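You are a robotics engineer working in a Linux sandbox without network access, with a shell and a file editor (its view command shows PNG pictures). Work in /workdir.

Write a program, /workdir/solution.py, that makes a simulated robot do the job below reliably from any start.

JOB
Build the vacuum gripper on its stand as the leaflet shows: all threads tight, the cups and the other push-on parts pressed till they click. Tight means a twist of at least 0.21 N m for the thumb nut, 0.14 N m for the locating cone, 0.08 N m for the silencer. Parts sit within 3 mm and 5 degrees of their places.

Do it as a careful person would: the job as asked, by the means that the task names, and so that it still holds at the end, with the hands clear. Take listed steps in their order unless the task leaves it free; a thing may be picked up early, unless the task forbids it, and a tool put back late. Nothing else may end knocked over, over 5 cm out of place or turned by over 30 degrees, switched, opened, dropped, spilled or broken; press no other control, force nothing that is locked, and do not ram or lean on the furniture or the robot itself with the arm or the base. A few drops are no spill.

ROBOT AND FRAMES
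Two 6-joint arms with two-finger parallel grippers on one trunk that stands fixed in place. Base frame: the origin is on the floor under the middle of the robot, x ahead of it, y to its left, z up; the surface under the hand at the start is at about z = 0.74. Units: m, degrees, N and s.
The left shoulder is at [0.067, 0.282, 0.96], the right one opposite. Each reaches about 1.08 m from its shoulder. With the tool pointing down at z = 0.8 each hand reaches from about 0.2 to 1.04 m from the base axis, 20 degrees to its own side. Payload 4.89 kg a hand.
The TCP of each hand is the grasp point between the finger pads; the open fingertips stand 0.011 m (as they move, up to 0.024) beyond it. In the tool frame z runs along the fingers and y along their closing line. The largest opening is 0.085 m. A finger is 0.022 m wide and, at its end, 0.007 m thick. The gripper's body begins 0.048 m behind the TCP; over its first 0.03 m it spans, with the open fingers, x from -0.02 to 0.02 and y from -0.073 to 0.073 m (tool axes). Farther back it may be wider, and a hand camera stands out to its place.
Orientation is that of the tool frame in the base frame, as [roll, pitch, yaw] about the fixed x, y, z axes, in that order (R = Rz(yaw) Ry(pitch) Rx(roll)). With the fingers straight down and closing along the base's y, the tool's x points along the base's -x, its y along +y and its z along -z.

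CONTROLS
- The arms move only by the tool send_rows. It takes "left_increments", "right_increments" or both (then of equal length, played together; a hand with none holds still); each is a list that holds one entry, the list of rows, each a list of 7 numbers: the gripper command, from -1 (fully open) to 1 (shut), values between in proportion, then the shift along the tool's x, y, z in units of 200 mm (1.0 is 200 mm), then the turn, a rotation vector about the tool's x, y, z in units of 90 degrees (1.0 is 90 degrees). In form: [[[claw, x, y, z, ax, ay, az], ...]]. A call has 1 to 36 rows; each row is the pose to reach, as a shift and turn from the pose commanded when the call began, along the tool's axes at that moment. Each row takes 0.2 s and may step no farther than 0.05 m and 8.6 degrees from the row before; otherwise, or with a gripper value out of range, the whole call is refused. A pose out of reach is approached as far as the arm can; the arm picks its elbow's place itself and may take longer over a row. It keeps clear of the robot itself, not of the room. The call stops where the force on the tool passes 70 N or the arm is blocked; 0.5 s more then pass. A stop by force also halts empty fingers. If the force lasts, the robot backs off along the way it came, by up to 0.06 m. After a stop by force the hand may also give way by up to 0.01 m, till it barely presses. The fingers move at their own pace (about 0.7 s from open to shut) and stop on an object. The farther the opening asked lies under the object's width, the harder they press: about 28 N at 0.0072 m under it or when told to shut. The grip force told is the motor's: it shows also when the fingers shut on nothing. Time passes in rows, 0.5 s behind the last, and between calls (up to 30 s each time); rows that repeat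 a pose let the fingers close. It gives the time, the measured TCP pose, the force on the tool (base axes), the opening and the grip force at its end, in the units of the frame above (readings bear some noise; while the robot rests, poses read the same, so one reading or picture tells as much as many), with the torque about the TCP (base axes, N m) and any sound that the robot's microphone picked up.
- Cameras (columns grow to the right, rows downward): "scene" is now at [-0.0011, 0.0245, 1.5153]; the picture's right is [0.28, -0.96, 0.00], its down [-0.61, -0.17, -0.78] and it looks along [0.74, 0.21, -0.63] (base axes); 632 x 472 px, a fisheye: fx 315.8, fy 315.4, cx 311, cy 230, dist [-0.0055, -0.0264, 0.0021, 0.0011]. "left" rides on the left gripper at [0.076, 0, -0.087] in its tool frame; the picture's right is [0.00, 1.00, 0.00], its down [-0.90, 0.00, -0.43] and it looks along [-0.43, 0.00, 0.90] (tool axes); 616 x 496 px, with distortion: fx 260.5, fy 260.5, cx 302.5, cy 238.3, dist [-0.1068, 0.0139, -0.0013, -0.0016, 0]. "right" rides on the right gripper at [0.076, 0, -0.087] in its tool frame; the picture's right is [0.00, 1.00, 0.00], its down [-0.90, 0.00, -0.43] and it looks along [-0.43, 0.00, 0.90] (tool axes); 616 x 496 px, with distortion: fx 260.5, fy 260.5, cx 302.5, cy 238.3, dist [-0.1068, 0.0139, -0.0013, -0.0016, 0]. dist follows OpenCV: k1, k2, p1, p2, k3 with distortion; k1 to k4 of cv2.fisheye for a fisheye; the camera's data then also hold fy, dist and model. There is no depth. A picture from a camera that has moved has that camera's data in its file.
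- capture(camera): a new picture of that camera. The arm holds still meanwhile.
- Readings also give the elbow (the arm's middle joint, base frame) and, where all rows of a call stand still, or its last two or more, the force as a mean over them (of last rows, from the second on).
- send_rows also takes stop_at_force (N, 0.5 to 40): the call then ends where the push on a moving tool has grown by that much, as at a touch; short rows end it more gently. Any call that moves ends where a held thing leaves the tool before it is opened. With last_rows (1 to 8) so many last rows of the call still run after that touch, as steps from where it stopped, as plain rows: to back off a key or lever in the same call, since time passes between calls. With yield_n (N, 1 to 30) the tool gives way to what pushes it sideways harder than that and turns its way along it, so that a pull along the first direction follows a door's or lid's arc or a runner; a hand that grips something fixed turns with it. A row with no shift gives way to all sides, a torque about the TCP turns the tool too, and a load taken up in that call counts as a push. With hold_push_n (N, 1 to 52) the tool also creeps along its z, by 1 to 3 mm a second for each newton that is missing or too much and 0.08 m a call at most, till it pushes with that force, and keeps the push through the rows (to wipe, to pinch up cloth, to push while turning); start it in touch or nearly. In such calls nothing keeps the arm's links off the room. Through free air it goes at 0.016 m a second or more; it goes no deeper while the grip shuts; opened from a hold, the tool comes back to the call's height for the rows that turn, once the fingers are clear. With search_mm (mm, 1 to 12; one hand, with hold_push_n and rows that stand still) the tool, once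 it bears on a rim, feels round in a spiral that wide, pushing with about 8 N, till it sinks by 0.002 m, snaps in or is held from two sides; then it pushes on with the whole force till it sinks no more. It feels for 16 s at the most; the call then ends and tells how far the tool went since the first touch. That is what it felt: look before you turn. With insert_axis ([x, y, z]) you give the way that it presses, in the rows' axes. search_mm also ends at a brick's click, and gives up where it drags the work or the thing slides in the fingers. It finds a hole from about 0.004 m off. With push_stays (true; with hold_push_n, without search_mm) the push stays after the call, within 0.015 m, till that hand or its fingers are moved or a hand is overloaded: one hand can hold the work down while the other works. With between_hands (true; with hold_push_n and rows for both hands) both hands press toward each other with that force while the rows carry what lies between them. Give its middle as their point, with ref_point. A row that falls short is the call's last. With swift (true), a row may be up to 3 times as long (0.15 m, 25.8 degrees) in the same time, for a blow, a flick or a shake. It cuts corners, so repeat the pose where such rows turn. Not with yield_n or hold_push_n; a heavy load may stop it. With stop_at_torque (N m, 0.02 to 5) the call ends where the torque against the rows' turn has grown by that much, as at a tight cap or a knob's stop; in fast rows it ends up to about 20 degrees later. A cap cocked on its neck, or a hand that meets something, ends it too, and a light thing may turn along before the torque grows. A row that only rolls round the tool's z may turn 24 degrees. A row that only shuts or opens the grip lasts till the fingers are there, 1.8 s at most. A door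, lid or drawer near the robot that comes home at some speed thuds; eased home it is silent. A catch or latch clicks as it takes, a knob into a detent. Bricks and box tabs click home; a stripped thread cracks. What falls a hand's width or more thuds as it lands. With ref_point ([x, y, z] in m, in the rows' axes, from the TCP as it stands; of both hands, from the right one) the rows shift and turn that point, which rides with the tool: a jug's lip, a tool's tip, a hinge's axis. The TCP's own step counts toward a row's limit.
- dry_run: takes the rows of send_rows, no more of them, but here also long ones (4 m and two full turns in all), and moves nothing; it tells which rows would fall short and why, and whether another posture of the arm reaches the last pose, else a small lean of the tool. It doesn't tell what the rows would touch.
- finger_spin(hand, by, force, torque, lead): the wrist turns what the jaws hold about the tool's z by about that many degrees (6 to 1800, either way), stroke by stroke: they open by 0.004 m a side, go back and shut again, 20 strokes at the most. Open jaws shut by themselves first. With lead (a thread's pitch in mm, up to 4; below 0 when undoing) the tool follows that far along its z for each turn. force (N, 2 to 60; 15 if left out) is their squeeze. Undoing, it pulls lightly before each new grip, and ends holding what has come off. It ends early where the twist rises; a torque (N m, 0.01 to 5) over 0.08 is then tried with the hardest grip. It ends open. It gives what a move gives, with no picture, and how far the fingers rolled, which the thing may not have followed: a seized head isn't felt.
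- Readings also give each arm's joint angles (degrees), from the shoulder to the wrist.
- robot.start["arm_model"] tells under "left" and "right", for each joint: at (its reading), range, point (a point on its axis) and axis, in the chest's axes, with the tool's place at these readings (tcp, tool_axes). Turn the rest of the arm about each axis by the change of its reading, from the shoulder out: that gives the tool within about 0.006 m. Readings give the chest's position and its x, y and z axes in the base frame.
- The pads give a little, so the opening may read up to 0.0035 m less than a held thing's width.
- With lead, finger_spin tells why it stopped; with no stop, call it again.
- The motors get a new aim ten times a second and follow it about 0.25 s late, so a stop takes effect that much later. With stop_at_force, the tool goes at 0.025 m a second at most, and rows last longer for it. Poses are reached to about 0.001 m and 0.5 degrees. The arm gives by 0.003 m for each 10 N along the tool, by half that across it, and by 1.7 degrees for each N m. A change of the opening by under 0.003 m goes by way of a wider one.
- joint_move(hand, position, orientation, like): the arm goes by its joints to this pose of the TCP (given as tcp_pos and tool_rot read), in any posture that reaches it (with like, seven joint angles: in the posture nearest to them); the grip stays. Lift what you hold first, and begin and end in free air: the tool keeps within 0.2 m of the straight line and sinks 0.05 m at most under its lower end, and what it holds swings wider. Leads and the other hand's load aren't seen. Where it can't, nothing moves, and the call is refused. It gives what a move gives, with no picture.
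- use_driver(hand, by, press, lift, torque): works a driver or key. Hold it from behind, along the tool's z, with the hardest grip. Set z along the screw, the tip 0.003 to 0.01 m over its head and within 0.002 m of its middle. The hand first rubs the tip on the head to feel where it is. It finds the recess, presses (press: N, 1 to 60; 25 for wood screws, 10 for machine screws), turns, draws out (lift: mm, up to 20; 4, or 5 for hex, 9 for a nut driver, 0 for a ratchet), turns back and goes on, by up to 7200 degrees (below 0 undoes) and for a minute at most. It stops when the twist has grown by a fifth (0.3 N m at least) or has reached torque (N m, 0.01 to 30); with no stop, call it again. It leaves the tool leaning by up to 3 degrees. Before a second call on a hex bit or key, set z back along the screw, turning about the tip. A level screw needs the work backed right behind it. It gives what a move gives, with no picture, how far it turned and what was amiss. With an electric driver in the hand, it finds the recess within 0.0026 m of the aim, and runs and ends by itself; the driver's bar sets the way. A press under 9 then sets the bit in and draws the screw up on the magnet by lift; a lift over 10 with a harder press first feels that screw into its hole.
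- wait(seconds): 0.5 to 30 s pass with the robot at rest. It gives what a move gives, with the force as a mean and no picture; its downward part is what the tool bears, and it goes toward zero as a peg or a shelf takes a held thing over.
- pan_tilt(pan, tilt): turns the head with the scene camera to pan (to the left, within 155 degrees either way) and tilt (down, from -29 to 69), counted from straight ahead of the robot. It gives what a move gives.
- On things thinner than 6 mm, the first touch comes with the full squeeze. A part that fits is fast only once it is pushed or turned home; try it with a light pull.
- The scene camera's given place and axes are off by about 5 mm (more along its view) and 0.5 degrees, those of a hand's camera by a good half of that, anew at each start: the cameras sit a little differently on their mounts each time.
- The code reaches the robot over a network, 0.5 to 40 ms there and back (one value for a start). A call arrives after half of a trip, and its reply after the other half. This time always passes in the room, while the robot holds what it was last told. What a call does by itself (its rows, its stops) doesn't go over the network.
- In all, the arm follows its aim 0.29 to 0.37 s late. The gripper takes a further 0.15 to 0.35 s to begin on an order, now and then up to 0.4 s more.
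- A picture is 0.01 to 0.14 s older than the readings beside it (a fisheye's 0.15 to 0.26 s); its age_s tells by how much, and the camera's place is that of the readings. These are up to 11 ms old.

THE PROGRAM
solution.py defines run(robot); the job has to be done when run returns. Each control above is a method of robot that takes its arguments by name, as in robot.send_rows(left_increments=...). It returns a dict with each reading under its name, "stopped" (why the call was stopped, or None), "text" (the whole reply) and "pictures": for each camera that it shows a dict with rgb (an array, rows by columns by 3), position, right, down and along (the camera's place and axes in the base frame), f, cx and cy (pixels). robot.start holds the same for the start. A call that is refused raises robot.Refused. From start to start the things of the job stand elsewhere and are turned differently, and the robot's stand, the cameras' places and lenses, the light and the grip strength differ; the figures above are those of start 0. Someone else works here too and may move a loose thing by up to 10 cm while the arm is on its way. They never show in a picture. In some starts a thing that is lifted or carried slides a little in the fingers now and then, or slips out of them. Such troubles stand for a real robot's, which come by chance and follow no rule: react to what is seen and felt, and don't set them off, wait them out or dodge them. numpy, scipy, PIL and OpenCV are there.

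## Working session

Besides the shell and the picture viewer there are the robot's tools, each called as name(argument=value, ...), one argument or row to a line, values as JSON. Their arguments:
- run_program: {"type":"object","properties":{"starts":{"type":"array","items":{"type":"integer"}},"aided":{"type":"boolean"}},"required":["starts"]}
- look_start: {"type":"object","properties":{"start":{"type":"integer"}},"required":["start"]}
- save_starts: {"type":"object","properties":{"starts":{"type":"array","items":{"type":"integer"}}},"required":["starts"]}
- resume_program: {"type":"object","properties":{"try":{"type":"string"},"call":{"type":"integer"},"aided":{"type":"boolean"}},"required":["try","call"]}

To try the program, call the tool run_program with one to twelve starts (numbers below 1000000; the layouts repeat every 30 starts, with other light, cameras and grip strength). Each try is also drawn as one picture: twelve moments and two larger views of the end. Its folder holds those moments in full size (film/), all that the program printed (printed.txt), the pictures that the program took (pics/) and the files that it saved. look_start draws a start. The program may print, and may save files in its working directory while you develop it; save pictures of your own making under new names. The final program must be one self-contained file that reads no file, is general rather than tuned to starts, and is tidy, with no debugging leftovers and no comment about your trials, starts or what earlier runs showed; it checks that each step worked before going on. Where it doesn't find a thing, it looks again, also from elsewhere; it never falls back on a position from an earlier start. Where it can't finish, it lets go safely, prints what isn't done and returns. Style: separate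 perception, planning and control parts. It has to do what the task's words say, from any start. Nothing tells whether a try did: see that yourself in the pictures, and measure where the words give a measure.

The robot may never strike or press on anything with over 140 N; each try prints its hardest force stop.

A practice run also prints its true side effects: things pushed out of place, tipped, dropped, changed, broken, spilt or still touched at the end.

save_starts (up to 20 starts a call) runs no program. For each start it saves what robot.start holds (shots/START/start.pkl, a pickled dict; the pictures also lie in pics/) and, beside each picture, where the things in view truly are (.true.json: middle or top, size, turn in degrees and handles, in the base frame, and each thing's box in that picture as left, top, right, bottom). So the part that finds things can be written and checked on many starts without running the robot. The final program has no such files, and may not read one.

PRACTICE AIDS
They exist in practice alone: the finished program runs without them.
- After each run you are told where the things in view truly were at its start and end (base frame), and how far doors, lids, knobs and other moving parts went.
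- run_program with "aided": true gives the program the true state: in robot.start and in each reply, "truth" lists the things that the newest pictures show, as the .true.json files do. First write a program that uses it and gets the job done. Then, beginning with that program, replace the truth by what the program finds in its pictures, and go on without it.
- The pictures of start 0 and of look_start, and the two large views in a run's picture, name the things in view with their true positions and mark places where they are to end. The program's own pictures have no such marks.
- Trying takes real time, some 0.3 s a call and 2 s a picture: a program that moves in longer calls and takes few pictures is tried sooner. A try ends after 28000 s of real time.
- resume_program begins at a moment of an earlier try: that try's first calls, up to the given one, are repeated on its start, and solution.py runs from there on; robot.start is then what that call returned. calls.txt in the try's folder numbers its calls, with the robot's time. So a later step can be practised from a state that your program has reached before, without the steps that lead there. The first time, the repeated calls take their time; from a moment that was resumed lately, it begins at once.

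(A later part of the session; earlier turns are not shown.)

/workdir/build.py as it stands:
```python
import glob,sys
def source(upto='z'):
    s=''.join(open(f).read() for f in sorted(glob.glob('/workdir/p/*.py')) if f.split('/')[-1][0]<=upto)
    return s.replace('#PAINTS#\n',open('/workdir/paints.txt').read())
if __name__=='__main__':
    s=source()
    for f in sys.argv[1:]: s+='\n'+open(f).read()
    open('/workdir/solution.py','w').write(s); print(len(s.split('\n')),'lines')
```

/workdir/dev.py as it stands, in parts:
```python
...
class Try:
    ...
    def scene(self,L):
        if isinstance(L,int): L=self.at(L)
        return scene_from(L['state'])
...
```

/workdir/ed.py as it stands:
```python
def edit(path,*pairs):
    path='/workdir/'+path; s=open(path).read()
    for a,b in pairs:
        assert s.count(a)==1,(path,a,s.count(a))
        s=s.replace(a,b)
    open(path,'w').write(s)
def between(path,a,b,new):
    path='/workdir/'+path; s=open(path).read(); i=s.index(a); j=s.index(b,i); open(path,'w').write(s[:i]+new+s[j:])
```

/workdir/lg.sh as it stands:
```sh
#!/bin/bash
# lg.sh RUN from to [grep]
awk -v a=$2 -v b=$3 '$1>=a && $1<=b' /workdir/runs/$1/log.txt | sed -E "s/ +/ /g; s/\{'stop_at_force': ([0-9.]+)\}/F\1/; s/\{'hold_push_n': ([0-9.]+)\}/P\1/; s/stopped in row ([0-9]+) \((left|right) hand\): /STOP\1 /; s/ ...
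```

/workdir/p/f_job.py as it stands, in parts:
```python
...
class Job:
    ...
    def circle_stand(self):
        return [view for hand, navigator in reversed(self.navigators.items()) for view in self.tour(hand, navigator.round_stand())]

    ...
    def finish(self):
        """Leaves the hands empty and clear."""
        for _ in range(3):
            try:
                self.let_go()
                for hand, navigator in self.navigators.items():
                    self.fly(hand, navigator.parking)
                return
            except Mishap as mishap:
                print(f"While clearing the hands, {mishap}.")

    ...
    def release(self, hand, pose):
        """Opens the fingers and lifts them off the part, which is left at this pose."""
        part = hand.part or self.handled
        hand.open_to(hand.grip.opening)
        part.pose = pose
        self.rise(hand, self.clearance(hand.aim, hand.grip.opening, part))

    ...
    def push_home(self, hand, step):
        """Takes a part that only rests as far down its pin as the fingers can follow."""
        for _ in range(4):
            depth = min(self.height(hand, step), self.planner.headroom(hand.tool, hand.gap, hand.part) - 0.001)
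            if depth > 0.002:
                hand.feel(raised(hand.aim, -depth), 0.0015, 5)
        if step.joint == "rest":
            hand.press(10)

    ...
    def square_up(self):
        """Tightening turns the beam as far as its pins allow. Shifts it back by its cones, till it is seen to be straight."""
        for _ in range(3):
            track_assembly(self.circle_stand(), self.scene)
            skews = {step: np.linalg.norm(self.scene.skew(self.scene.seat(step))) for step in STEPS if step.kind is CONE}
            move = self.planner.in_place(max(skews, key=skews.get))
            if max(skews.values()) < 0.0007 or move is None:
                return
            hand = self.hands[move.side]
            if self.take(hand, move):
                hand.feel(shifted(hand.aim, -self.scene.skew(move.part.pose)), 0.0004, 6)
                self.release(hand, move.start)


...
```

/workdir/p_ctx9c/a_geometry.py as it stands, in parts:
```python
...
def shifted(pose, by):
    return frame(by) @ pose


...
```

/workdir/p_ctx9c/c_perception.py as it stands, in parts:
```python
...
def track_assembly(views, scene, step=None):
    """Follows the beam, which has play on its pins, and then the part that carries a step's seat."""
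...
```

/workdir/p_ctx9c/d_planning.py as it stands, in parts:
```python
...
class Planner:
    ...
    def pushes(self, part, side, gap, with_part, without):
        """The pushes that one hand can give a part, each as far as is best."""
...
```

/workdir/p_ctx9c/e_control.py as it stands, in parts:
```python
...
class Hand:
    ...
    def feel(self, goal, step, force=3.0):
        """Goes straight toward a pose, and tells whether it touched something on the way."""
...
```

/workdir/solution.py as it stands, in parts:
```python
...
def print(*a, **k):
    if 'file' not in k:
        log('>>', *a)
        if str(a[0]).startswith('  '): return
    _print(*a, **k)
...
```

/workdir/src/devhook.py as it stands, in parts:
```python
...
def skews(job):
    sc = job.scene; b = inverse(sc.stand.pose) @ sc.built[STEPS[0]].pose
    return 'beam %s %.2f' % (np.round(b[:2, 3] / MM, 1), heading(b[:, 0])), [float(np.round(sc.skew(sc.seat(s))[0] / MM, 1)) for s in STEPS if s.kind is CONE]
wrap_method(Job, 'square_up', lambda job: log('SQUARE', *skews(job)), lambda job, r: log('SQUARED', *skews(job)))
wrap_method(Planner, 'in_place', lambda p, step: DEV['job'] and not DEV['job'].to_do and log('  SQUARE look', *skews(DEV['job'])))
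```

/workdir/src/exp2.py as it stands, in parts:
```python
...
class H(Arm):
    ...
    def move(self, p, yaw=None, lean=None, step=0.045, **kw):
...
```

run_program(
  starts=[124,125,126,127,128,129,130,131,132,133,134,135],
)

```text
start 124: the program ran to its end; ended at 1979 s after 1077 calls; force stops 0; side effects: none; picture: runs/033_start124/film.png
truly, at the start (base frame, m): gripper beam middle [0.866, 0.254, 0.766], turned -160.0 degrees; cross arm middle [0.792, 0.526, 0.766], turned -99.0 degrees; coil spring middle [0.735, 0.083, 0.752], turned 33.0 degrees; coil spring middle [0.951, -0.038, 0.752], turned -38.0 degrees; cross arm middle [0.826, 0.421, 0.766], turned 102.0 degrees; coil spring middle [0.642, -0.17, 0.752], turned 128.0 degrees; coil spring middle [0.689, 0.005, 0.752], turned -134.0 degrees; thumb nut middle [0.739, -0.326, 0.75], turned -178.0 degrees; locating cone middle [0.796, -0.442, 0.775], turned -131.0 degrees; bellows cup middle [0.88, -0.302, 0.755], turned -36.0 degrees; bellows cup middle [1.0, -0.176, 0.755], turned -74.0 degrees; thumb nut middle [0.981, -0.408, 0.75], turned -79.0 degrees; locating cone middle [0.89, -0.239, 0.775], turned -3.0 degrees; bellows cup middle [0.684, -0.298, 0.755], turned 130.0 degrees; bellows cup middle [0.692, -0.402, 0.755], turned 56.0 degrees; vacuum ejector middle [0.845, -0.132, 0.759], turned -145.0 degrees
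truly, at the end (base frame, m): gripper beam middle [0.855, 0.05, 0.811], turned -90.0 degrees; cross arm middle [0.855, 0.138, 0.837], turned -90.0 degrees; coil spring middle [0.763, 0.138, 0.843], turned 43.0 degrees; coil spring middle [0.946, -0.038, 0.843], turned -79.0 degrees; cross arm middle [0.855, -0.038, 0.837], turned 90.0 degrees; coil spring middle [0.948, 0.139, 0.843], turned 152.0 degrees; coil spring middle [0.763, -0.037, 0.843], turned -151.0 degrees; thumb nut middle [0.855, -0.038, 0.835], turned 27.0 degrees; locating cone middle [0.855, 0.194, 0.846], turned 66.0 degrees; bellows cup middle [0.763, 0.138, 0.87], turned -9.0 degrees; bellows cup middle [0.947, -0.037, 0.87], turned -63.0 degrees; thumb nut middle [0.855, 0.138, 0.835], turned 63.0 degrees; locating cone middle [0.855, -0.094, 0.846], turned 139.0 degrees; bellows cup middle [0.763, -0.038, 0.87], turned 144.0 degrees; bellows cup middle [0.947, 0.139, 0.87], turned 83.0 degrees; vacuum ejector middle [0.855, 0.05, 0.83], turned -90.0 degrees
Taking stock again, because the silencer has left the fingers.
The gripper is built.

start 125: the program ran to its end; ended at 1868 s after 1030 calls; force stops 0; side effects: none; picture: runs/033_start125/film.png
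truly, at the start (base frame, m): gripper beam middle [0.889, 0.329, 0.766], turned -1.0 degrees; cross arm middle [0.849, 0.464, 0.766], turned -106.0 degrees; coil spring middle [0.777, -0.041, 0.752], turned -123.0 degrees; coil spring middle [0.667, -0.141, 0.752], turned -169.0 degrees; cross arm middle [0.914, 0.586, 0.766], turned -88.0 degrees; coil spring middle [0.762, -0.293, 0.752], turned 142.0 degrees; coil spring middle [0.7, 0.0, 0.752], turned -118.0 degrees; thumb nut middle [0.851, -0.334, 0.75], turned -169.0 degrees; locating cone middle [0.91, -0.339, 0.775], turned -13.0 degrees; bellows cup middle [0.677, -0.227, 0.755], turned -141.0 degrees; bellows cup middle [0.834, -0.022, 0.755], turned 120.0 degrees; thumb nut middle [0.847, -0.251, 0.75], turned -169.0 degrees; locating cone middle [0.661, -0.093, 0.775], turned 100.0 degrees; bellows cup middle [1.052, -0.409, 0.755], turned 140.0 degrees; bellows cup middle [0.664, -0.292, 0.755], turned -79.0 degrees; vacuum ejector middle [0.976, -0.182, 0.759], turned 128.0 degrees
truly, at the end (base frame, m): gripper beam middle [0.855, 0.1, 0.811], turned -90.0 degrees; cross arm middle [0.854, 0.012, 0.837], turned -90.0 degrees; coil spring middle [0.946, 0.013, 0.843], turned 161.0 degrees; coil spring middle [0.947, 0.188, 0.843], turned -143.0 degrees; cross arm middle [0.855, 0.188, 0.837], turned -90.0 degrees; coil spring middle [0.763, 0.188, 0.843], turned 175.0 degrees; coil spring middle [0.763, 0.012, 0.843], turned -111.0 degrees; thumb nut middle [0.855, 0.188, 0.835], turned 67.0 degrees; locating cone middle [0.855, 0.244, 0.846], turned 168.0 degrees; bellows cup middle [0.762, 0.013, 0.87], turned -109.0 degrees; bellows cup middle [0.946, 0.012, 0.87], turned 114.0 degrees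; thumb nut middle [0.855, 0.012, 0.835], turned -43.0 degrees; locating cone middle [0.854, -0.044, 0.846], turned -139.0 degrees; bellows cup middle [0.763, 0.188, 0.87], turned 176.0 degrees; bellows cup middle [0.947, 0.188, 0.87], turned -45.0 degrees; vacuum ejector middle [0.855, 0.1, 0.83], turned -90.0 degrees
Taking stock again, because the fingers did not close on the part as they should.
The gripper is built.

start 126: the program ran to its end; ended at 2485 s after 1402 calls; force stops 0; side effects: none; picture: runs/033_start126/film.png
truly, at the start (base frame, m): gripper beam middle [0.809, 0.321, 0.766], turned -9.0 degrees; cross arm middle [0.913, 0.578, 0.766], turned -110.0 degrees; coil spring middle [0.654, 0.12, 0.752], turned -176.0 degrees; coil spring middle [0.695, 0.083, 0.752], turned 55.0 degrees; cross arm middle [0.87, 0.466, 0.766], turned 97.0 degrees; coil spring middle [0.892, 0.185, 0.752], turned 91.0 degrees; coil spring middle [0.75, 0.131, 0.752], turned 99.0 degrees; thumb nut middle [0.8, -0.118, 0.75], turned -151.0 degrees; locating cone middle [0.815, -0.187, 0.775], turned 132.0 degrees; bellows cup middle [0.861, -0.089, 0.755], turned 59.0 degrees; bellows cup middle [0.873, -0.317, 0.755], turned -141.0 degrees; thumb nut middle [0.898, -0.241, 0.75], turned 56.0 degrees; locating cone middle [0.735, -0.347, 0.775], turned -74.0 degrees; bellows cup middle [0.735, 0.028, 0.755], turned -99.0 degrees; bellows cup middle [0.82, -0.411, 0.755], turned -86.0 degrees; vacuum ejector middle [0.756, -0.282, 0.759], turned -23.0 degrees
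truly, at the end (base frame, m): gripper beam middle [0.855, 0.05, 0.811], turned -91.0 degrees; cross arm middle [0.856, 0.138, 0.837], turned -91.0 degrees; coil spring middle [0.947, -0.04, 0.843], turned 164.0 degrees; coil spring middle [0.763, -0.036, 0.843], turned 13.0 degrees; cross arm middle [0.855, -0.038, 0.837], turned 89.0 degrees; coil spring middle [0.949, 0.136, 0.843], turned 93.0 degrees; coil spring middle [0.764, 0.139, 0.843], turned 39.0 degrees; thumb nut middle [0.854, -0.038, 0.835], turned -58.0 degrees; locating cone middle [0.853, -0.094, 0.846], turned -96.0 degrees; bellows cup middle [0.947, -0.04, 0.87], turned 79.0 degrees; bellows cup middle [0.948, 0.136, 0.87], turned -109.0 degrees; thumb nut middle [0.856, 0.138, 0.835], turned 168.0 degrees; locating cone middle [0.856, 0.194, 0.846], turned 82.0 degrees; bellows cup middle [0.763, -0.036, 0.87], turned -93.0 degrees; bellows cup middle [0.764, 0.139, 0.87], turned -47.0 degrees; vacuum ejector middle [0.855, 0.05, 0.83], turned -91.0 degrees
Taking stock again, because the beam has left the fingers.
Taking stock again, because a part was heard to pop off.
Taking stock again, because the cup has left the fingers.
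The gripper is built.

start 127: the program ran to its end; ended at 2324 s after 1321 calls; force stops 0; side effects: none; picture: runs/033_start127/film.png
truly, at the start (base frame, m): gripper beam middle [0.839, 0.375, 0.766], turned 9.0 degrees; cross arm middle [0.787, 0.512, 0.766], turned 88.0 degrees; coil spring middle [0.697, 0.049, 0.752], turned 101.0 degrees; coil spring middle [0.642, 0.047, 0.752], turned -83.0 degrees; cross arm middle [0.822, 0.627, 0.766], turned 72.0 degrees; coil spring middle [0.754, 0.07, 0.752], turned -3.0 degrees; coil spring middle [0.811, 0.012, 0.752], turned 4.0 degrees; thumb nut middle [0.803, -0.216, 0.75], turned 166.0 degrees; locating cone middle [0.807, -0.291, 0.775], turned -86.0 degrees; bellows cup middle [0.738, 0.197, 0.755], turned -150.0 degrees; bellows cup middle [0.916, -0.122, 0.755], turned -173.0 degrees; thumb nut middle [0.908, -0.247, 0.75], turned 33.0 degrees; locating cone middle [0.784, -0.122, 0.775], turned 35.0 degrees; bellows cup middle [0.977, -0.158, 0.755], turned -37.0 degrees; bellows cup middle [0.728, -0.074, 0.755], turned 178.0 degrees; vacuum ejector middle [0.84, -0.052, 0.759], turned 168.0 degrees
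truly, at the end (base frame, m): gripper beam middle [0.855, 0.15, 0.811], turned -90.0 degrees; cross arm middle [0.855, 0.062, 0.837], turned 90.0 degrees; coil spring middle [0.763, 0.063, 0.843], turned 106.0 degrees; cross arm middle [0.855, 0.238, 0.837], turned 90.0 degrees; coil spring middle [0.946, 0.063, 0.843], turned -28.0 degrees; coil spring middle [0.946, 0.238, 0.843], turned -12.0 degrees; thumb nut middle [0.855, 0.062, 0.835], turned -76.0 degrees; locating cone middle [0.855, 0.294, 0.846], turned 104.0 degrees; bellows cup middle [0.763, 0.062, 0.87], turned -171.0 degrees; bellows cup middle [0.947, 0.062, 0.87], turned -155.0 degrees; thumb nut middle [0.855, 0.238, 0.835], turned 163.0 degrees; locating cone middle [0.855, 0.006, 0.846], turned -162.0 degrees; bellows cup middle [0.947, 0.239, 0.87], turned -7.0 degrees; bellows cup middle [0.763, 0.238, 0.87], turned -161.0 degrees; vacuum ejector middle [0.855, 0.15, 0.83], turned -90.0 degrees; silencer middle [0.855, 0.175, 0.859], turned -4.0 degrees
Taking stock again, because the fingers did not close on the part as they should.
Taking stock again, because a part was heard to pop off.
The gripper is built.

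start 128: the program ran to its end; ended at 2592 s after 1414 calls; force stops 0; side effects: none; picture: runs/033_start128/film.png
truly, at the start (base frame, m): gripper beam middle [0.848, 0.352, 0.766], turned 2.0 degrees; cross arm middle [0.825, 0.457, 0.766], turned -90.0 degrees; coil spring middle [0.855, -0.137, 0.752], turned 25.0 degrees; coil spring middle [0.951, 0.203, 0.752], turned 73.0 degrees; cross arm middle [0.877, 0.595, 0.766], turned -138.0 degrees; coil spring middle [0.908, -0.127, 0.752], turned 73.0 degrees; coil spring middle [0.99, 0.126, 0.752], turned -18.0 degrees; thumb nut middle [0.794, -0.025, 0.75], turned 54.0 degrees; locating cone middle [0.979, -0.208, 0.775], turned 47.0 degrees; bellows cup middle [0.775, -0.167, 0.755], turned -80.0 degrees; bellows cup middle [0.929, -0.282, 0.755], turned 102.0 degrees; thumb nut middle [0.918, -0.418, 0.75], turned 57.0 degrees; locating cone middle [0.804, -0.448, 0.775], turned -72.0 degrees; bellows cup middle [1.064, -0.186, 0.755], turned -161.0 degrees; bellows cup middle [0.712, -0.086, 0.755], turned -170.0 degrees; vacuum ejector middle [0.896, -0.056, 0.759], turned 124.0 degrees
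truly, at the end (base frame, m): gripper beam middle [0.855, 0.1, 0.811], turned -90.0 degrees; cross arm middle [0.854, 0.013, 0.837], turned -90.0 degrees; coil spring middle [0.946, 0.189, 0.843], turned 12.0 degrees; coil spring middle [0.763, 0.013, 0.843], turned 100.0 degrees; cross arm middle [0.854, 0.188, 0.837], turned -90.0 degrees; coil spring middle [0.946, 0.012, 0.843], turned 72.0 degrees; coil spring middle [0.763, 0.188, 0.843], turned 3.0 degrees; thumb nut middle [0.855, 0.012, 0.835], turned -173.0 degrees; locating cone middle [0.854, -0.044, 0.846], turned -176.0 degrees; bellows cup middle [0.762, 0.188, 0.87], turned -59.0 degrees; bellows cup middle [0.946, 0.189, 0.87], turned 50.0 degrees; thumb nut middle [0.855, 0.188, 0.835], turned -138.0 degrees; locating cone middle [0.855, 0.244, 0.846], turned 130.0 degrees; bellows cup middle [0.946, 0.013, 0.87], turned -142.0 degrees; bellows cup middle [0.762, 0.013, 0.87], turned 152.0 degrees; vacuum ejector middle [0.855, 0.1, 0.83], turned -90.0 degrees
Taking stock again, because the thumb nut has left the fingers.
Taking stock again, because the beam has left the fingers.
Taking stock again, because the cross arm has left the fingers.
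Taking stock again, because the fingers did not close on the part as they should.
Taking stock again, because the cup has left the fingers.
The gripper is built.

start 129: the program ran to its end; ended at 2142 s after 1255 calls; force stops 0; side effects: none; picture: runs/033_start129/film.png
truly, at the start (base frame, m): gripper beam middle [0.805, 0.209, 0.766], turned 0.0 degrees; cross arm middle [0.808, 0.325, 0.766], turned 85.0 degrees; coil spring middle [0.751, -0.285, 0.752], turned -39.0 degrees; coil spring middle [0.746, 0.008, 0.752], turned 17.0 degrees; cross arm middle [0.966, 0.418, 0.766], turned 76.0 degrees; coil spring middle [0.668, -0.094, 0.752], turned -131.0 degrees; coil spring middle [0.956, -0.281, 0.752], turned -56.0 degrees; thumb nut middle [0.861, -0.352, 0.75], turned 5.0 degrees; locating cone middle [0.895, -0.24, 0.775], turned 56.0 degrees; bellows cup middle [0.834, -0.198, 0.755], turned -45.0 degrees; bellows cup middle [0.719, -0.075, 0.755], turned 159.0 degrees; thumb nut middle [0.771, -0.159, 0.75], turned -51.0 degrees; locating cone middle [0.958, -0.163, 0.775], turned -11.0 degrees; bellows cup middle [0.721, -0.346, 0.755], turned 43.0 degrees; bellows cup middle [0.799, -0.624, 0.755], turned -7.0 degrees; vacuum ejector middle [0.992, -0.099, 0.759], turned -16.0 degrees
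truly, at the end (base frame, m): gripper beam middle [0.855, -0.05, 0.811], turned -90.0 degrees; cross arm middle [0.855, -0.138, 0.837], turned 90.0 degrees; coil spring middle [0.762, 0.038, 0.843], turned 72.0 degrees; cross arm middle [0.854, 0.038, 0.837], turned 90.0 degrees; coil spring middle [0.762, -0.138, 0.843], turned -53.0 degrees; thumb nut middle [0.855, -0.138, 0.835], turned 133.0 degrees; locating cone middle [0.855, -0.194, 0.846], turned -152.0 degrees; bellows cup middle [0.947, -0.138, 0.87], turned -34.0 degrees; bellows cup middle [0.763, -0.138, 0.87], turned -180.0 degrees; thumb nut middle [0.854, 0.038, 0.835], turned 92.0 degrees; locating cone middle [0.854, 0.094, 0.846], turned 161.0 degrees; bellows cup middle [0.946, 0.038, 0.87], turned 76.0 degrees; bellows cup middle [0.762, 0.038, 0.87], turned 43.0 degrees; vacuum ejector middle [0.855, -0.05, 0.83], turned -90.0 degrees; silencer middle [0.855, -0.025, 0.859], turned 73.0 degrees; vacuum filter middle [0.855, -0.075, 0.856], turned -120.0 degrees
Taking stock again, because a part was heard to pop off.
Taking stock again, because a part was heard to pop off.
The gripper is built.

start 130: the program ran to its end; ended at 1922 s after 1073 calls; force stops 0; side effects: none; picture: runs/033_start130/film.png
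truly, at the start (base frame, m): gripper beam middle [0.862, 0.174, 0.766], turned 176.0 degrees; cross arm middle [0.913, 0.293, 0.766], turned -88.0 degrees; coil spring middle [0.647, -0.223, 0.752], turned 84.0 degrees; coil spring middle [0.681, -0.168, 0.752], turned 16.0 degrees; cross arm middle [0.842, 0.465, 0.766], turned -26.0 degrees; coil spring middle [0.743, -0.013, 0.752], turned -51.0 degrees; coil spring middle [0.777, -0.498, 0.752], turned 117.0 degrees; thumb nut middle [0.912, -0.412, 0.75], turned 128.0 degrees; locating cone middle [0.984, -0.057, 0.775], turned -20.0 degrees; bellows cup middle [0.819, -0.378, 0.755], turned -60.0 degrees; bellows cup middle [0.922, -0.233, 0.755], turned -25.0 degrees; thumb nut middle [1.036, -0.503, 0.75], turned 76.0 degrees; locating cone middle [0.694, -0.544, 0.775], turned -92.0 degrees; bellows cup middle [0.698, -0.381, 0.755], turned 44.0 degrees; bellows cup middle [0.931, -0.489, 0.755], turned 35.0 degrees; vacuum ejector middle [0.758, -0.201, 0.759], turned -100.0 degrees
truly, at the end (base frame, m): gripper beam middle [0.855, -0.049, 0.811], turned -90.0 degrees; cross arm middle [0.855, -0.137, 0.837], turned -90.0 degrees; coil spring middle [0.764, 0.039, 0.843], turned 155.0 degrees; coil spring middle [0.762, -0.137, 0.843], turned -70.0 degrees; cross arm middle [0.855, 0.039, 0.837], turned -91.0 degrees; coil spring middle [0.946, -0.137, 0.843], turned -68.0 degrees; coil spring middle [0.947, 0.038, 0.843], turned 163.0 degrees; thumb nut middle [0.854, -0.137, 0.835], turned -100.0 degrees; locating cone middle [0.854, -0.193, 0.846], turned -78.0 degrees; bellows cup middle [0.947, -0.137, 0.87], turned -33.0 degrees; bellows cup middle [0.763, -0.137, 0.87], turned -113.0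 degrees; thumb nut middle [0.855, 0.039, 0.835], turned -134.0 degrees; locating cone middle [0.855, 0.095, 0.846], turned 114.0 degrees; bellows cup middle [0.763, 0.04, 0.87], turned 96.0 degrees; bellows cup middle [0.947, 0.038, 0.87], turned 76.0 degrees; vacuum ejector middle [0.855, -0.049, 0.83], turned -90.0 degrees
Taking stock again, because the cup has left the fingers.
The gripper is built.

start 131: the program ran to its end; ended at 2041 s after 1161 calls; force stops 0; side effects: none; picture: runs/033_start131/film.png
truly, at the start (base frame, m): gripper beam middle [0.869, 0.243, 0.766], turned -1.0 degrees; cross arm middle [0.885, 0.378, 0.766], turned 100.0 degrees; coil spring middle [0.986, 0.049, 0.752], turned 103.0 degrees; coil spring middle [0.676, 0.268, 0.752], turned 128.0 degrees; cross arm middle [0.823, 0.536, 0.766], turned -64.0 degrees; coil spring middle [0.744, 0.115, 0.752], turned -165.0 degrees; coil spring middle [0.833, -0.254, 0.752], turned 135.0 degrees; thumb nut middle [0.879, -0.132, 0.75], turned 12.0 degrees; locating cone middle [0.833, -0.21, 0.775], turned -75.0 degrees; bellows cup middle [0.954, -0.277, 0.755], turned 21.0 degrees; bellows cup middle [0.681, -0.139, 0.755], turned 172.0 degrees; thumb nut middle [0.733, 0.067, 0.75], turned -169.0 degrees; locating cone middle [0.9, -0.408, 0.775], turned 2.0 degrees; bellows cup middle [0.701, -0.529, 0.755], turned 151.0 degrees; bellows cup middle [0.948, -0.515, 0.755], turned -127.0 degrees; vacuum ejector middle [0.979, -0.031, 0.759], turned 164.0 degrees
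truly, at the end (base frame, m): gripper beam middle [0.855, 0.05, 0.811], turned -90.0 degrees; cross arm middle [0.856, -0.037, 0.837], turned 90.0 degrees; coil spring middle [0.948, -0.038, 0.843], turned 99.0 degrees; coil spring middle [0.763, 0.139, 0.843], turned 58.0 degrees; cross arm middle [0.854, 0.139, 0.837], turned -90.0 degrees; coil spring middle [0.764, -0.038, 0.843], turned -141.0 degrees; coil spring middle [0.947, 0.139, 0.843], turned 173.0 degrees; thumb nut middle [0.855, -0.038, 0.835], turned -149.0 degrees; locating cone middle [0.855, -0.094, 0.846], turned 60.0 degrees; bellows cup middle [0.948, -0.037, 0.87], turned 38.0 degrees; bellows cup middle [0.764, -0.037, 0.87], turned -179.0 degrees; thumb nut middle [0.855, 0.138, 0.835], turned -56.0 degrees; locating cone middle [0.855, 0.194, 0.846], turned 179.0 degrees; bellows cup middle [0.762, 0.139, 0.87], turned -155.0 degrees; bellows cup middle [0.946, 0.138, 0.87], turned -83.0 degrees; vacuum ejector middle [0.855, 0.05, 0.83], turned -90.0 degrees
Taking stock again, because a part was heard to pop off.
The gripper is built.

start 132: the program ran to its end; ended at 1954 s after 1104 calls; force stops 0; side effects: none; picture: runs/033_start132/film.png
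truly, at the start (base frame, m): gripper beam middle [0.862, 0.199, 0.766], turned 155.0 degrees; cross arm middle [0.86, 0.357, 0.766], turned -90.0 degrees; coil spring middle [0.658, -0.112, 0.752], turned -46.0 degrees; coil spring middle [0.723, 0.046, 0.752], turned -11.0 degrees; cross arm middle [0.824, 0.508, 0.766], turned -44.0 degrees; coil spring middle [0.653, 0.104, 0.752], turned 36.0 degrees; coil spring middle [0.717, -0.129, 0.752], turned 157.0 degrees; thumb nut middle [0.836, -0.463, 0.75], turned 110.0 degrees; locating cone middle [1.062, -0.456, 0.775], turned -125.0 degrees; bellows cup middle [0.967, -0.347, 0.755], turned 60.0 degrees; bellows cup middle [0.732, -0.058, 0.755], turned 125.0 degrees; thumb nut middle [0.765, -0.577, 0.75], turned -93.0 degrees; locating cone middle [0.871, -0.309, 0.775], turned -109.0 degrees; bellows cup middle [0.838, -0.38, 0.755], turned -137.0 degrees; bellows cup middle [0.76, -0.511, 0.755], turned -73.0 degrees; vacuum ejector middle [0.916, -0.154, 0.759], turned 4.0 degrees
truly, at the end (base frame, m): gripper beam middle [0.855, 0.0, 0.811], turned -90.0 degrees; cross arm middle [0.855, -0.088, 0.837], turned -90.0 degrees; coil spring middle [0.762, 0.087, 0.843], turned -90.0 degrees; coil spring middle [0.946, -0.088, 0.843], turned -25.0 degrees; cross arm middle [0.854, 0.088, 0.837], turned -89.0 degrees; coil spring middle [0.946, 0.09, 0.843], turned 47.0 degrees; coil spring middle [0.762, -0.088, 0.843], turned 174.0 degrees; thumb nut middle [0.855, -0.088, 0.835], turned -100.0 degrees; locating cone middle [0.855, 0.144, 0.846], turned 70.0 degrees; bellows cup middle [0.947, -0.088, 0.87], turned 74.0 degrees; bellows cup middle [0.763, -0.088, 0.87], turned 122.0 degrees; thumb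 nut middle [0.855, 0.088, 0.835], turned 78.0 degrees; locating cone middle [0.854, -0.144, 0.846], turned 36.0 degrees; bellows cup middle [0.946, 0.089, 0.87], turned -96.0 degrees; bellows cup middle [0.762, 0.087, 0.87], turned -31.0 degrees; vacuum ejector middle [0.855, 0.0, 0.83], turned -90.0 degrees
Taking stock again, because the fingers did not close on the part as they should.
The gripper is built.

start 133: the program ran to its end; ended at 1952 s after 1041 calls; force stops 0; side effects: none; picture: runs/033_start133/film.png
truly, at the start (base frame, m): gripper beam middle [0.856, 0.328, 0.766], turned -4.0 degrees; cross arm middle [0.732, 0.476, 0.766], turned 79.0 degrees; coil spring middle [0.736, 0.018, 0.752], turned 79.0 degrees; coil spring middle [0.733, -0.161, 0.752], turned -81.0 degrees; cross arm middle [0.756, 0.585, 0.766], turned -75.0 degrees; coil spring middle [0.681, 0.049, 0.752], turned 167.0 degrees; coil spring middle [0.862, 0.193, 0.752], turned -94.0 degrees; thumb nut middle [0.95, 0.207, 0.75], turned -170.0 degrees; locating cone middle [0.882, -0.054, 0.775], turned 62.0 degrees; bellows cup middle [0.701, -0.077, 0.755], turned -179.0 degrees; bellows cup middle [0.865, -0.118, 0.755], turned -159.0 degrees; thumb nut middle [0.943, -0.042, 0.75], turned -18.0 degrees; locating cone middle [0.946, -0.218, 0.775], turned -18.0 degrees; bellows cup middle [0.705, -0.297, 0.755], turned 125.0 degrees; bellows cup middle [0.832, -0.228, 0.755], turned -99.0 degrees; vacuum ejector middle [0.981, 0.029, 0.759], turned -166.0 degrees
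truly, at the end (base frame, m): gripper beam middle [0.855, 0.1, 0.811], turned -90.0 degrees; cross arm middle [0.855, 0.012, 0.837], turned 90.0 degrees; coil spring middle [0.763, 0.188, 0.843], turned 95.0 degrees; coil spring middle [0.947, 0.188, 0.843], turned -59.0 degrees; cross arm middle [0.855, 0.188, 0.837], turned -90.0 degrees; coil spring middle [0.763, 0.013, 0.843], turned 111.0 degrees; coil spring middle [0.947, 0.011, 0.843], turned -28.0 degrees; thumb nut middle [0.855, 0.188, 0.835], turned -40.0 degrees; locating cone middle [0.855, -0.044, 0.846], turned -174.0 degrees; bellows cup middle [0.763, 0.013, 0.87], turned -170.0 degrees; bellows cup middle [0.947, 0.012, 0.87], turned -179.0 degrees; thumb nut middle [0.855, 0.012, 0.835], turned 165.0 degrees; locating cone middle [0.855, 0.244, 0.846], turned 159.0 degrees; bellows cup middle [0.763, 0.188, 0.87], turned 163.0 degrees; bellows cup middle [0.947, 0.188, 0.87], turned -64.0 degrees; vacuum ejector middle [0.855, 0.1, 0.83], turned -90.0 degrees
The gripper is built.

start 134: the program ran to its end; ended at 2072 s after 1140 calls; force stops 0; side effects: none; picture: runs/033_start134/film.png
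truly, at the start (base frame, m): gripper beam middle [0.825, 0.245, 0.766], turned 0.0 degrees; cross arm middle [0.914, 0.119, 0.766], turned -107.0 degrees; coil spring middle [0.72, 0.06, 0.752], turned 94.0 degrees; coil spring middle [0.809, -0.301, 0.752], turned 20.0 degrees; cross arm middle [0.835, 0.464, 0.766], turned 48.0 degrees; coil spring middle [0.678, 0.09, 0.752], turned -81.0 degrees; coil spring middle [0.73, -0.377, 0.752], turned 170.0 degrees; thumb nut middle [0.7, -0.511, 0.75], turned -117.0 degrees; locating cone middle [0.859, -0.125, 0.775], turned -52.0 degrees; bellows cup middle [0.837, -0.584, 0.755], turned -169.0 degrees; bellows cup middle [0.946, -0.179, 0.755], turned -114.0 degrees; thumb nut middle [0.75, -0.104, 0.75], turned -133.0 degrees; locating cone middle [0.918, -0.325, 0.775], turned -26.0 degrees; bellows cup middle [0.658, -0.228, 0.755], turned -149.0 degrees; bellows cup middle [0.852, -0.473, 0.755], turned -124.0 degrees; vacuum ejector middle [1.051, -0.359, 0.759], turned 179.0 degrees
truly, at the end (base frame, m): gripper beam middle [0.855, 0.0, 0.811], turned -90.0 degrees; cross arm middle [0.855, -0.088, 0.837], turned -90.0 degrees; coil spring middle [0.763, -0.087, 0.843], turned 32.0 degrees; cross arm middle [0.855, 0.088, 0.837], turned 89.0 degrees; coil spring middle [0.763, 0.09, 0.843], turned -35.0 degrees; coil spring middle [0.946, 0.086, 0.843], turned -167.0 degrees; thumb nut middle [0.855, 0.088, 0.835], turned 80.0 degrees; locating cone middle [0.855, 0.144, 0.846], turned 120.0 degrees; bellows cup middle [0.947, 0.086, 0.87], turned -114.0 degrees; bellows cup middle [0.947, -0.088, 0.87], turned -111.0 degrees; thumb nut middle [0.854, -0.088, 0.835], turned -11.0 degrees; locating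 cone middle [0.854, -0.144, 0.846], turned 116.0 degrees; bellows cup middle [0.763, -0.088, 0.87], turned -133.0 degrees; bellows cup middle [0.763, 0.09, 0.87], turned -82.0 degrees; vacuum ejector middle [0.855, 0.0, 0.83], turned -90.0 degrees; silencer middle [0.855, 0.025, 0.859], turned -24.0 degrees
Taking stock again, because the fingers did not close on the part as they should.
The gripper is built.

start 135: the program ran to its end; ended at 2360 s after 1311 calls; force stops 0; side effects: none; picture: runs/033_start135/film.png
truly, at the start (base frame, m): gripper beam middle [0.871, 0.224, 0.766], turned 143.0 degrees; cross arm middle [0.906, 0.428, 0.766], turned -91.0 degrees; coil spring middle [0.71, -0.084, 0.752], turned -168.0 degrees; coil spring middle [0.788, -0.102, 0.752], turned 158.0 degrees; cross arm middle [0.92, 0.567, 0.766], turned -134.0 degrees; coil spring middle [0.716, -0.148, 0.752], turned 172.0 degrees; coil spring middle [0.924, -0.109, 0.752], turned 172.0 degrees; thumb nut middle [1.077, -0.401, 0.75], turned -38.0 degrees; locating cone middle [0.855, -0.343, 0.775], turned -89.0 degrees; bellows cup middle [0.745, -0.011, 0.755], turned -172.0 degrees; bellows cup middle [0.694, -0.544, 0.755], turned 26.0 degrees; thumb nut middle [0.818, -0.193, 0.75], turned -41.0 degrees; locating cone middle [0.956, -0.252, 0.775], turned 126.0 degrees; bellows cup middle [0.913, -0.446, 0.755], turned 63.0 degrees; bellows cup middle [0.767, -0.397, 0.755], turned 154.0 degrees; vacuum ejector middle [0.771, -0.249, 0.759], turned -171.0 degrees
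truly, at the end (base frame, m): gripper beam middle [0.855, 0.05, 0.811], turned -90.0 degrees; cross arm middle [0.855, -0.037, 0.837], turned -90.0 degrees; coil spring middle [0.763, -0.037, 0.843], turned -151.0 degrees; coil spring middle [0.763, 0.137, 0.843], turned 133.0 degrees; cross arm middle [0.855, 0.138, 0.837], turned -89.0 degrees; coil spring middle [0.947, 0.14, 0.843], turned -153.0 degrees; coil spring middle [0.947, -0.038, 0.843], turned 93.0 degrees; thumb nut middle [0.855, 0.138, 0.835], turned 132.0 degrees; locating cone middle [0.855, 0.194, 0.846], turned 100.0 degrees; bellows cup middle [0.763, -0.038, 0.87], turned -40.0 degrees; bellows cup middle [0.947, 0.139, 0.87], turned 91.0 degrees; thumb nut middle [0.855, -0.038, 0.835], turned 90.0 degrees; locating cone middle [0.855, -0.094, 0.846], turned -86.0 degrees; bellows cup middle [0.763, 0.137, 0.87], turned 108.0 degrees; bellows cup middle [0.947, -0.037, 0.87], turned -180.0 degrees; vacuum ejector middle [0.855, 0.05, 0.83], turned -90.0 degrees
Taking stock again, because the cone has left the fingers.
The gripper is built.
```

```bash
cd /workdir; for d in runs/033_start1*; do echo ${d: -3} $(grep SQUARE $d/log.txt | sed -E 's/^ *[0-9]+ +[0-9.]+ +//; s/SQUARE look/|/; s/beam//' | tr '\n' ' '); done; n=$(grep -m1 SQUARE runs/033_start126/log.txt | awk '{print $1}'); W=170 ./lg.sh 033_start126 $n 9999 'SQUARE|take|close|yield|F[0-9]|>>'
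```

```text
124 SQUARE [ 0.1 -0.2] -0.19 [-0.7, 0.3] | [-0. -0.3] -0.25 [-0.9, 0.3] | [-0.2 -0.2] -0.07 [-0.4, -0.0] SQUARED [-0.2 -0.2] -0.07 [-0.4, -0.0]
125 SQUARE [-0.3 0.1] -0.16 [-0.3, 0.5] | [-0.2 -0.2] -0.11 [-0.5, 0.1] SQUARED [-0.2 -0.2] -0.11 [-0.5, 0.1]
126 SQUARE [ 0.1 -0.4] -0.67 [-2.0, 1.3] | [ 0.1 -0. ] -0.70 [-1.8, 1.7] | [-0.2 0. ] -0.45 [-1.1, 1.1] | [-0.2 -0.2] -0.53 [-1.5, 1.2] SQUARED [-0.2 -0.2] -0.53 [-1.5, 1.2]
127 SQUARE [-0.3 -0. ] -0.31 [-0.8, 0.7] | [-0.3 -0.3] -0.39 [-1.3, 0.6] | [-0.2 -0.2] -0.39 [-1.2, 0.8] | [-0.4 0.2] 0.38 [1.2, -0.7] SQUARED [-0.4 0.2] 0.38 [1.2, -0.7]
128 SQUARE [-0.5 0.2] -0.19 [-0.3, 0.7] | [-0.5 -0.2] -0.13 [-0.5, 0.1] SQUARED [-0.5 -0.2] -0.13 [-0.5, 0.1]
129 SQUARE [-0.3 -0. ] -0.68 [-1.7, 1.7] | [-0.1 -0.1] -0.68 [-1.8, 1.6] | [-0.1 0.2] -0.32 [-0.6, 1.0] | [-0.3 0.2] -0.41 [-0.8, 1.3] SQUARED [-0.3 0.2] -0.41 [-0.8, 1.3]
130 SQUARE [-0.2 0.3] -0.77 [-1.6, 2.3] | [0. 0.] -0.73 [-1.8, 1.9] | [-0.3 -0.1] -0.21 [-0.6, 0.4] SQUARED [-0.3 -0.1] -0.21 [-0.6, 0.4]
131 SQUARE [-0.6 0.1] -0.56 [-1.3, 1.5] | [-0.3 -0.1] -0.56 [-1.5, 1.3] | [-0.3 -0. ] -0.46 [-1.2, 1.1] | [-0.6 0.2] 0.08 [0.4, -0.0] SQUARED [-0.6 0.2] 0.08 [0.4, -0.0]
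132 SQUARE [ 0.1 -0.2] -0.15 [-0.6, 0.2] | [-0.1 -0.3] -0.19 [-0.7, 0.2] | [-0.2 -0.2] -0.04 [-0.3, -0.1] SQUARED [-0.2 -0.2] -0.04 [-0.3, -0.1]
133 SQUARE [ 0.2 -0.2] -0.26 [-0.9, 0.4] | [ 0.1 -0.2] -0.31 [-1.0, 0.5] | [ 0.1 -0.2] -0.21 [-0.7, 0.4] | [ 0.1 -0. ] -0.05 [-0.2, 0.1] SQUARED [ 0.1 -0. ] -0.05 [-0.2, 0.1]
134 SQUARE [-0.4 0. ] -0.75 [-1.9, 1.9] | [0. 0.1] -0.75 [-1.8, 1.9] | [-0.2 -0.1] -0.36 [-1.0, 0.8] | [0.1 0. ] -0.33 [-0.8, 0.8] SQUARED [0.1 0. ] -0.33 [-0.8, 0.8]
135 SQUARE [ 0.2 -0.2] -0.30 [-1.0, 0.5] | [ 0.2 -0.2] -0.29 [-0.9, 0.5] | [-0.2 -0.1] 0.17 [0.4, -0.5] SQUARED [-0.2 -0.1] 0.17 [0.4, -0.5]
1278 2243.0 SQUARE beam [ 0.1 -0.4] -0.67 [-2.0 1.3]
1305 2292.7 SQUARE look beam [ 0.1 -0. ] -0.70 [-1.8 1.7]
1305 2292.7 take cone [853. -94. 811.] tilt 0 ('right' 0 24) cost 0.2 to right cone
1314 2315.1 . r 11 F4 [854.5 -94. 858. ] f [-0.5 -0.3 -0.1] m 0.0 g 32.8 N 0.1
1314 2315.1 close moved [ 0. -0. 0.] 
1315 2318.4 . r 10 {'yield_n': 1} [854.5 -94.4 858.1] f [0.5 0.3 0.5] m 0.03 g 23.4 N 15.6
1316 2320.1 . r 5 F6 [854.7 -94.4 858.1] f [-3.0 -0.2 -0.1] m -0.02 g 23.4 N 15.2
1345 2368.8 SQUARE look beam [-0.2 0. ] -0.45 [-1.1 1.1]
1345 2368.8 take cone [856. 194. 811.] tilt 0 ('left' 0 24) cost 0.1 to left cone
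1352 2380.9 . l 11 F4 [857. 195.7 861.4] f [0.3 -0.7 -0.3] m 0.03 g 32.7 N 0.1
1352 2380.9 close moved [ 0. -0. 0.] 
1353 2384.2 . l 10 {'yield_n': 1} [856. 194.4 861.6] f [-0.7 -0.6 -0.9] m 0.04 g 23.6 N 15.2
1354 2385.5 . l 3 F6 [855.6 194.5 861.8] f [1.7 0.1 -2.9] m 0.06 g 23.6 N 15.6
1386 2447.1 SQUARE look beam [-0.2 -0.2] -0.53 [-1.5 1.2]
1386 2447.1 take cone [853. -94. 811.] tilt 0 ('right' 0 24) cost 0.2 to right cone
1394 2468.2 . r 11 F4 [852.1 -94.4 860.7] f [0.1 0.3 -0.9] m -0.03 g 32.8 N 0.1
1394 2468.2 close moved [ 0. -0. 0.] 
1395 2471.5 . r 10 {'yield_n': 1} [852.4 -93.7 860.6] f [-0.8 0.0 -0.5] m 0.03 g 23.6 N 15.9
1396 2473.0 . r 4 F6 [852.8 -93.8 860.6] f [-3.8 0.7 2.2] m 0.03 g 23.6 N 15.4
1398 2476.0 SQUARED beam [-0.2 -0.2] -0.53 [-1.5 1.2]
1402 2485.5 >> The gripper is built.
```

```bash
cd /workdir && cat > /tmp/x.py <<'E'
from ed import *
edit('p/f_job.py', ('''        for _ in range(3):
            track_assembly(self.circle_stand(), self.scene)''', '''        for _ in range(4):
            track_assembly(self.circle_stand(), self.scene)'''),
('''            if max(skews.values()) < 0.0007 or move is None:''', '''            if max(skews.values()) < 0.0009 or move is None:'''),
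('''                hand.feel(shifted(hand.aim, -self.scene.skew(move.part.pose)), 0.0004, 6)
                self.release(hand, move.start)
''', '''                self.centre(hand)
                self.release(hand, move.start)

    def centre(self, hand):
        """Eases the held part onto the stand's middle line; the arm gives a little, so this takes several pushes."""
        for _ in range(6):
            skew = self.scene.skew(hand.part.pose)
            if np.linalg.norm(skew) < 0.0003 or hand.feel(shifted(hand.aim, -0.7 * skew), 0.0004, 6):
                return
'''))
E
python /tmp/x.py; for d in runs/033_start1* runs/031_start1*; do for n in $(grep "did not close" $d/log.txt | awk '{print $1}'); do echo "== ${d: -3} $(awk -v n=$n '$1<n' $d/log.txt | grep STEP | tail -1 | cut -c1-60)"; W=170 ./lg.sh ${d#runs/} $((n-5)) $n | cut -c1-150; done; done
```

```text
== 125  529  982.2 STEP filter cpu 45
 537 997.5 . r 1 [ 843.2 -116.9 806.3] f [-0.4 -0.2 -0.3] m -0.01 g 34.9 N 0.0
 538 999.5 . r 7 F4 [ 843.2 -114.6 772.7] f [-1.2 0.3 0.5] m 0.01 g 34.9 N 0.0
 538 999.5 close moved [ 0.1 1.2 -0. ] 
 539 1002.5 . r 10 {'yield_n': 1} [ 843.2 -114.6 772.6] f [-0.1 -0.2 -0.3] m -0.01 g 23.6 N 0.1
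 540 1005.4 . r 10 {'yield_n': 1} [ 843.2 -114.6 772.6] f [-0.7 -0.3 -0.1] m 0.02 g 19.6 N 0.1
 541 1008.0 . r 10 {'yield_n': 1} [ 843.2 -114.7 772.6] f [-0.2 0.7 -0.1] m 0.01 g 15.6 N 0.0
 542 1009.2 . r 1 [ 843.2 -114.7 772.6] f [0.1 0.1 -0.8] m -0.01 g 35.2 N 0.1
 542 1009.2 >> Taking stock again because the fingers did not close on the part as they should.
 542 1009.2 let_go
== 127   82  143.3 STEP beam cpu 26
 88 159.8 . r 2 [810.1 13.9 793.6] f [-0.4 -0.2 -0.1] m -0.01 g 26.1 N 0.0
 89 160.7 . r 1 [810.5 14.1 793.1] f [-1.3 0.2 0.1] m -0.04 g 26.1 N 0.1
 90 161.5 . r 1 [810.1 11.9 793.1] f [0.0 0.3 -0.1] m -0.02 g 26.1 N 0.0
 91 163.3 . r 6 F4 [810. 11.9 767.6] f [0.1 -0.2 0.5] m -0.01 g 26.1 N 0.0
 91 163.3 close moved [-0.2 -0.3 -0. ] 
 92 164.8 . r 1 [810. 11.9 767.5] f [-0.2 -0.1 0.1] m 0.0 g 0.0 N 26.3
 93 166.0 . r 1 [810. 11.9 767.5] f [0.8 -0.2 -0.4] m 0.0 g 25.9 N 0.0
 93 166.0 >> Taking stock again because the fingers did not close on the part as they should.
 93 166.0 let_go
== 128 1122 2063.5 STEP cup 1 on the right cross arm cpu 120
1127 2075.6 . r 1 [712.4 -86.1 801.5] f [1.3 0.5 -0.7] m -0.02 g 45.4 N 0.0
1128 2077.5 . r 6 F4 [712.3 -87. 769.2] f [-0.7 0.3 -0.1] m 0.01 g 44.8 N 0.1
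1128 2077.5 close moved [-0. 0.4 0. ] 
1129 2079.1 . r 1 [712.3 -87. 769.2] f [0.1 -0.1 0.3] m 0.01 g 0.1 N 25.9
1130 2080.6 . r 1 [712.3 -87. 769.2] f [-0.2 -0.6 0.5] m 0.0 g 45.3 N 0.1
1130 2080.6 >> Taking stock again because the fingers did not close on the part as they should.
1130 2080.6 let_go
== 132  181  305.1 STEP right thumb nut cpu 36
 186 316.1 . r 2 [ 835.6 -459.3 791.5] f [-0.2 -0.4 -1.2] m 0.02 g 36.5 N 0.1
 187 317.0 . r 1 [ 836.4 -461.2 790.9] f [0.2 0.8 0.4] m -0.01 g 36.5 N 0.1
 188 317.9 . r 1 [ 835.9 -463. 790.3] f [-0.1 0.0 -0.2] m 0.02 g 36.5 N 0.1
 189 319.5 . r 5 F4 [ 836.2 -463.2 767.6] f [-0.1 -0.3 0.5] m -0.02 g 36.5 N 0.0
 189 319.5 close moved [ 0.5 0.5 -0. ] 
 190 321.0 . r 1 [ 836.2 -463.3 767.5] f [0.1 -0.3 -0.3] m 0.02 g 0.2 N 33.3
 191 322.7 . r 1 [ 836.2 -463.3 767.6] f [0.2 0.5 -0.8] m -0.01 g 36.9 N 0.0
 191 322.7 >> Taking stock again because the fingers did not close on the part as they should.
 191 322.7 let_go
== 134  853 1570.8 STEP cup 2 on the right cross arm cpu 72
 859 1584.4 . r 1 [ 944.7 -181.7 800.1] f [-0.2 -0.4 0.7] m -0.04 g 45.3 N 0.1
 860 1585.2 . r 1 [ 944.5 -181.3 801.3] f [0.3 -1.2 -0.3] m -0.01 g 45.3 N 0.0
 861 1586.1 . r 1 [ 944.6 -183.2 802.2] f [0.3 -0.6 -0.2] m 0.0 g 45.3 N 0.1
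 862 1588.0 . r 6 F4 [ 944.7 -183.4 772.7] f [0.1 -0.3 0.3] m 0.0 g 45.3 N 0.1
 862 1588.0 close moved [-0. -0.3 -0. ] 
 863 1589.7 . r 1 [ 944.7 -183.4 772.8] f [0.0 -0.5 -0.3] m 0.0 g 0.0 N 27.1
 864 1591.1 . r 1 [ 944.7 -183.5 772.8] f [-0.4 -1.2 -0.5] m -0.01 g 45.0 N 0.0
 864 1591.1 >> Taking stock again because the fingers did not close on the part as they should.
 864 1591.1 let_go
== 106  181  304.2 STEP right thumb nut cpu 42
 186 314.6 . r 2 [ 719.6 -258.8 789.6] f [-0.4 0.0 -0.2] m 0.01 g 36.4 N 0.1
 187 315.4 . r 1 [ 720.5 -260.1 790.7] f [0.4 -0.3 -0.7] m 0.01 g 36.4 N 0.1
 188 317.0 . r 5 F4 [ 721.1 -259.7 768. ] f [-1.1 0.1 -0.1] m 0.03 g 36.4 N 0.1
 188 317.0 close moved [-0.4 0.5 -0. ] 
 189 318.2 . r 1 [ 721.2 -259.7 768. ] f [0.1 0.2 -0.7] m -0.01 g 0.0 N 24.9
 190 319.6 . r 1 [ 721.2 -259.7 768. ] f [-0.2 -0.1 -0.8] m 0.0 g 37.1 N 0.1
 190 319.6 >> Taking stock again because the fingers did not close on the part as they should.
 190 319.6 let_go
== 108 1159 2124.8 STEP cup 1 on the right cross arm cpu 151
1165 2137.1 . r 1 [ 693.7 -327.7 800.1] f [0.3 0.0 1.1] m 0.03 g 45.0 N 0.1
1166 2139.0 . r 6 F4 [ 694. -327.6 772.7] f [-0.1 0.6 -0.2] m 0.03 g 45.0 N 0.1
1166 2139.0 close moved [0.1 0.2 0. ] 
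1167 2141.4 . r 1 [ 694. -327.6 772.7] f [0.1 0.1 -0.2] m 0.01 g 0.3 N 23.2
1168 2142.9 . r 1 [ 694. -327.6 772.7] f [-0.4 0.1 0.1] m 0.0 g 44.8 N 0.0
1168 2142.9 >> Taking stock again because the fingers did not close on the part as they should.
1168 2142.9 let_go
```

```bash
cd /workdir && cp -r p p_ctx10a && python build.py && python -c "
import ast,importlib.util
s=open('solution.py').read(); ast.parse(s)
sp=importlib.util.spec_from_file_location('s','solution.py'); m=importlib.util.module_from_spec(sp)
import sys; sys.modules['s']=m; sp.loader.exec_module(m); print('ok', 'DEV' in s)"; md5sum solution.py; tail -45 solution.py
```

```text
2204 lines
ok False
531a30f729be6f00481c6ff9ef417aaa  solution.py
        height = (self.scene.seat(step) @ hand.grip.tool)[2, 3]
        tool = tool_pose((*hand.axis[:2], height), hand.arm.azimuth(hand.aim) + 160)
        hand.spin_to(tool)
        hand.settle(tool, [(0, 0, 0)], 0.0005 if step.delicate else 0.001)
        hand.squeeze(hand.grip.width, force)

    def inspect(self, hand, step):
        """Makes sure by eye that a part sits on its seat."""
        part, views = self.scene.built[step], [self.look(hand)]
        if not is_seated(views, self.scene, step):
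            views += self.look_closely(part)
            if not is_seated(views, self.scene, step):
                raise Mishap(f"the {step.name} is not seen on its seat")
        if not part.kind.round:
            refine(views, [Body([part], (0.5, 0.5, 0, 0, 0, 2), part.pose)], self.scene.things, (6, 4, 2))

    def square_up(self):
        """Tightening turns the beam as far as its pins allow. Shifts it back by its cones, till it is seen to be straight."""
        for _ in range(4):
            track_assembly(self.circle_stand(), self.scene)
            skews = {step: np.linalg.norm(self.scene.skew(self.scene.seat(step))) for step in STEPS if step.kind is CONE}
            move = self.planner.in_place(max(skews, key=skews.get))
            if max(skews.values()) < 0.0009 or move is None:
                return
            hand = self.hands[move.side]
            if self.take(hand, move):
                self.centre(hand)
                self.release(hand, move.start)

    def centre(self, hand):
        """Eases the held part onto the stand's middle line; the arm gives a little, so this takes several pushes."""
        for _ in range(6):
            skew = self.scene.skew(hand.part.pose)
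            if np.linalg.norm(skew) < 0.0003 or hand.feel(shifted(hand.aim, -0.7 * skew), 0.0004, 6):
                return


def run(robot):
    job = Job(robot)
    try:
        job.work()
    except Stuck as reason:
        print(f"Stopping, because {reason}.")
    job.finish()
    print("Not done: " + ", ".join(step.name for step in job.to_do) + "." if job.to_do else "The gripper is built.")
```

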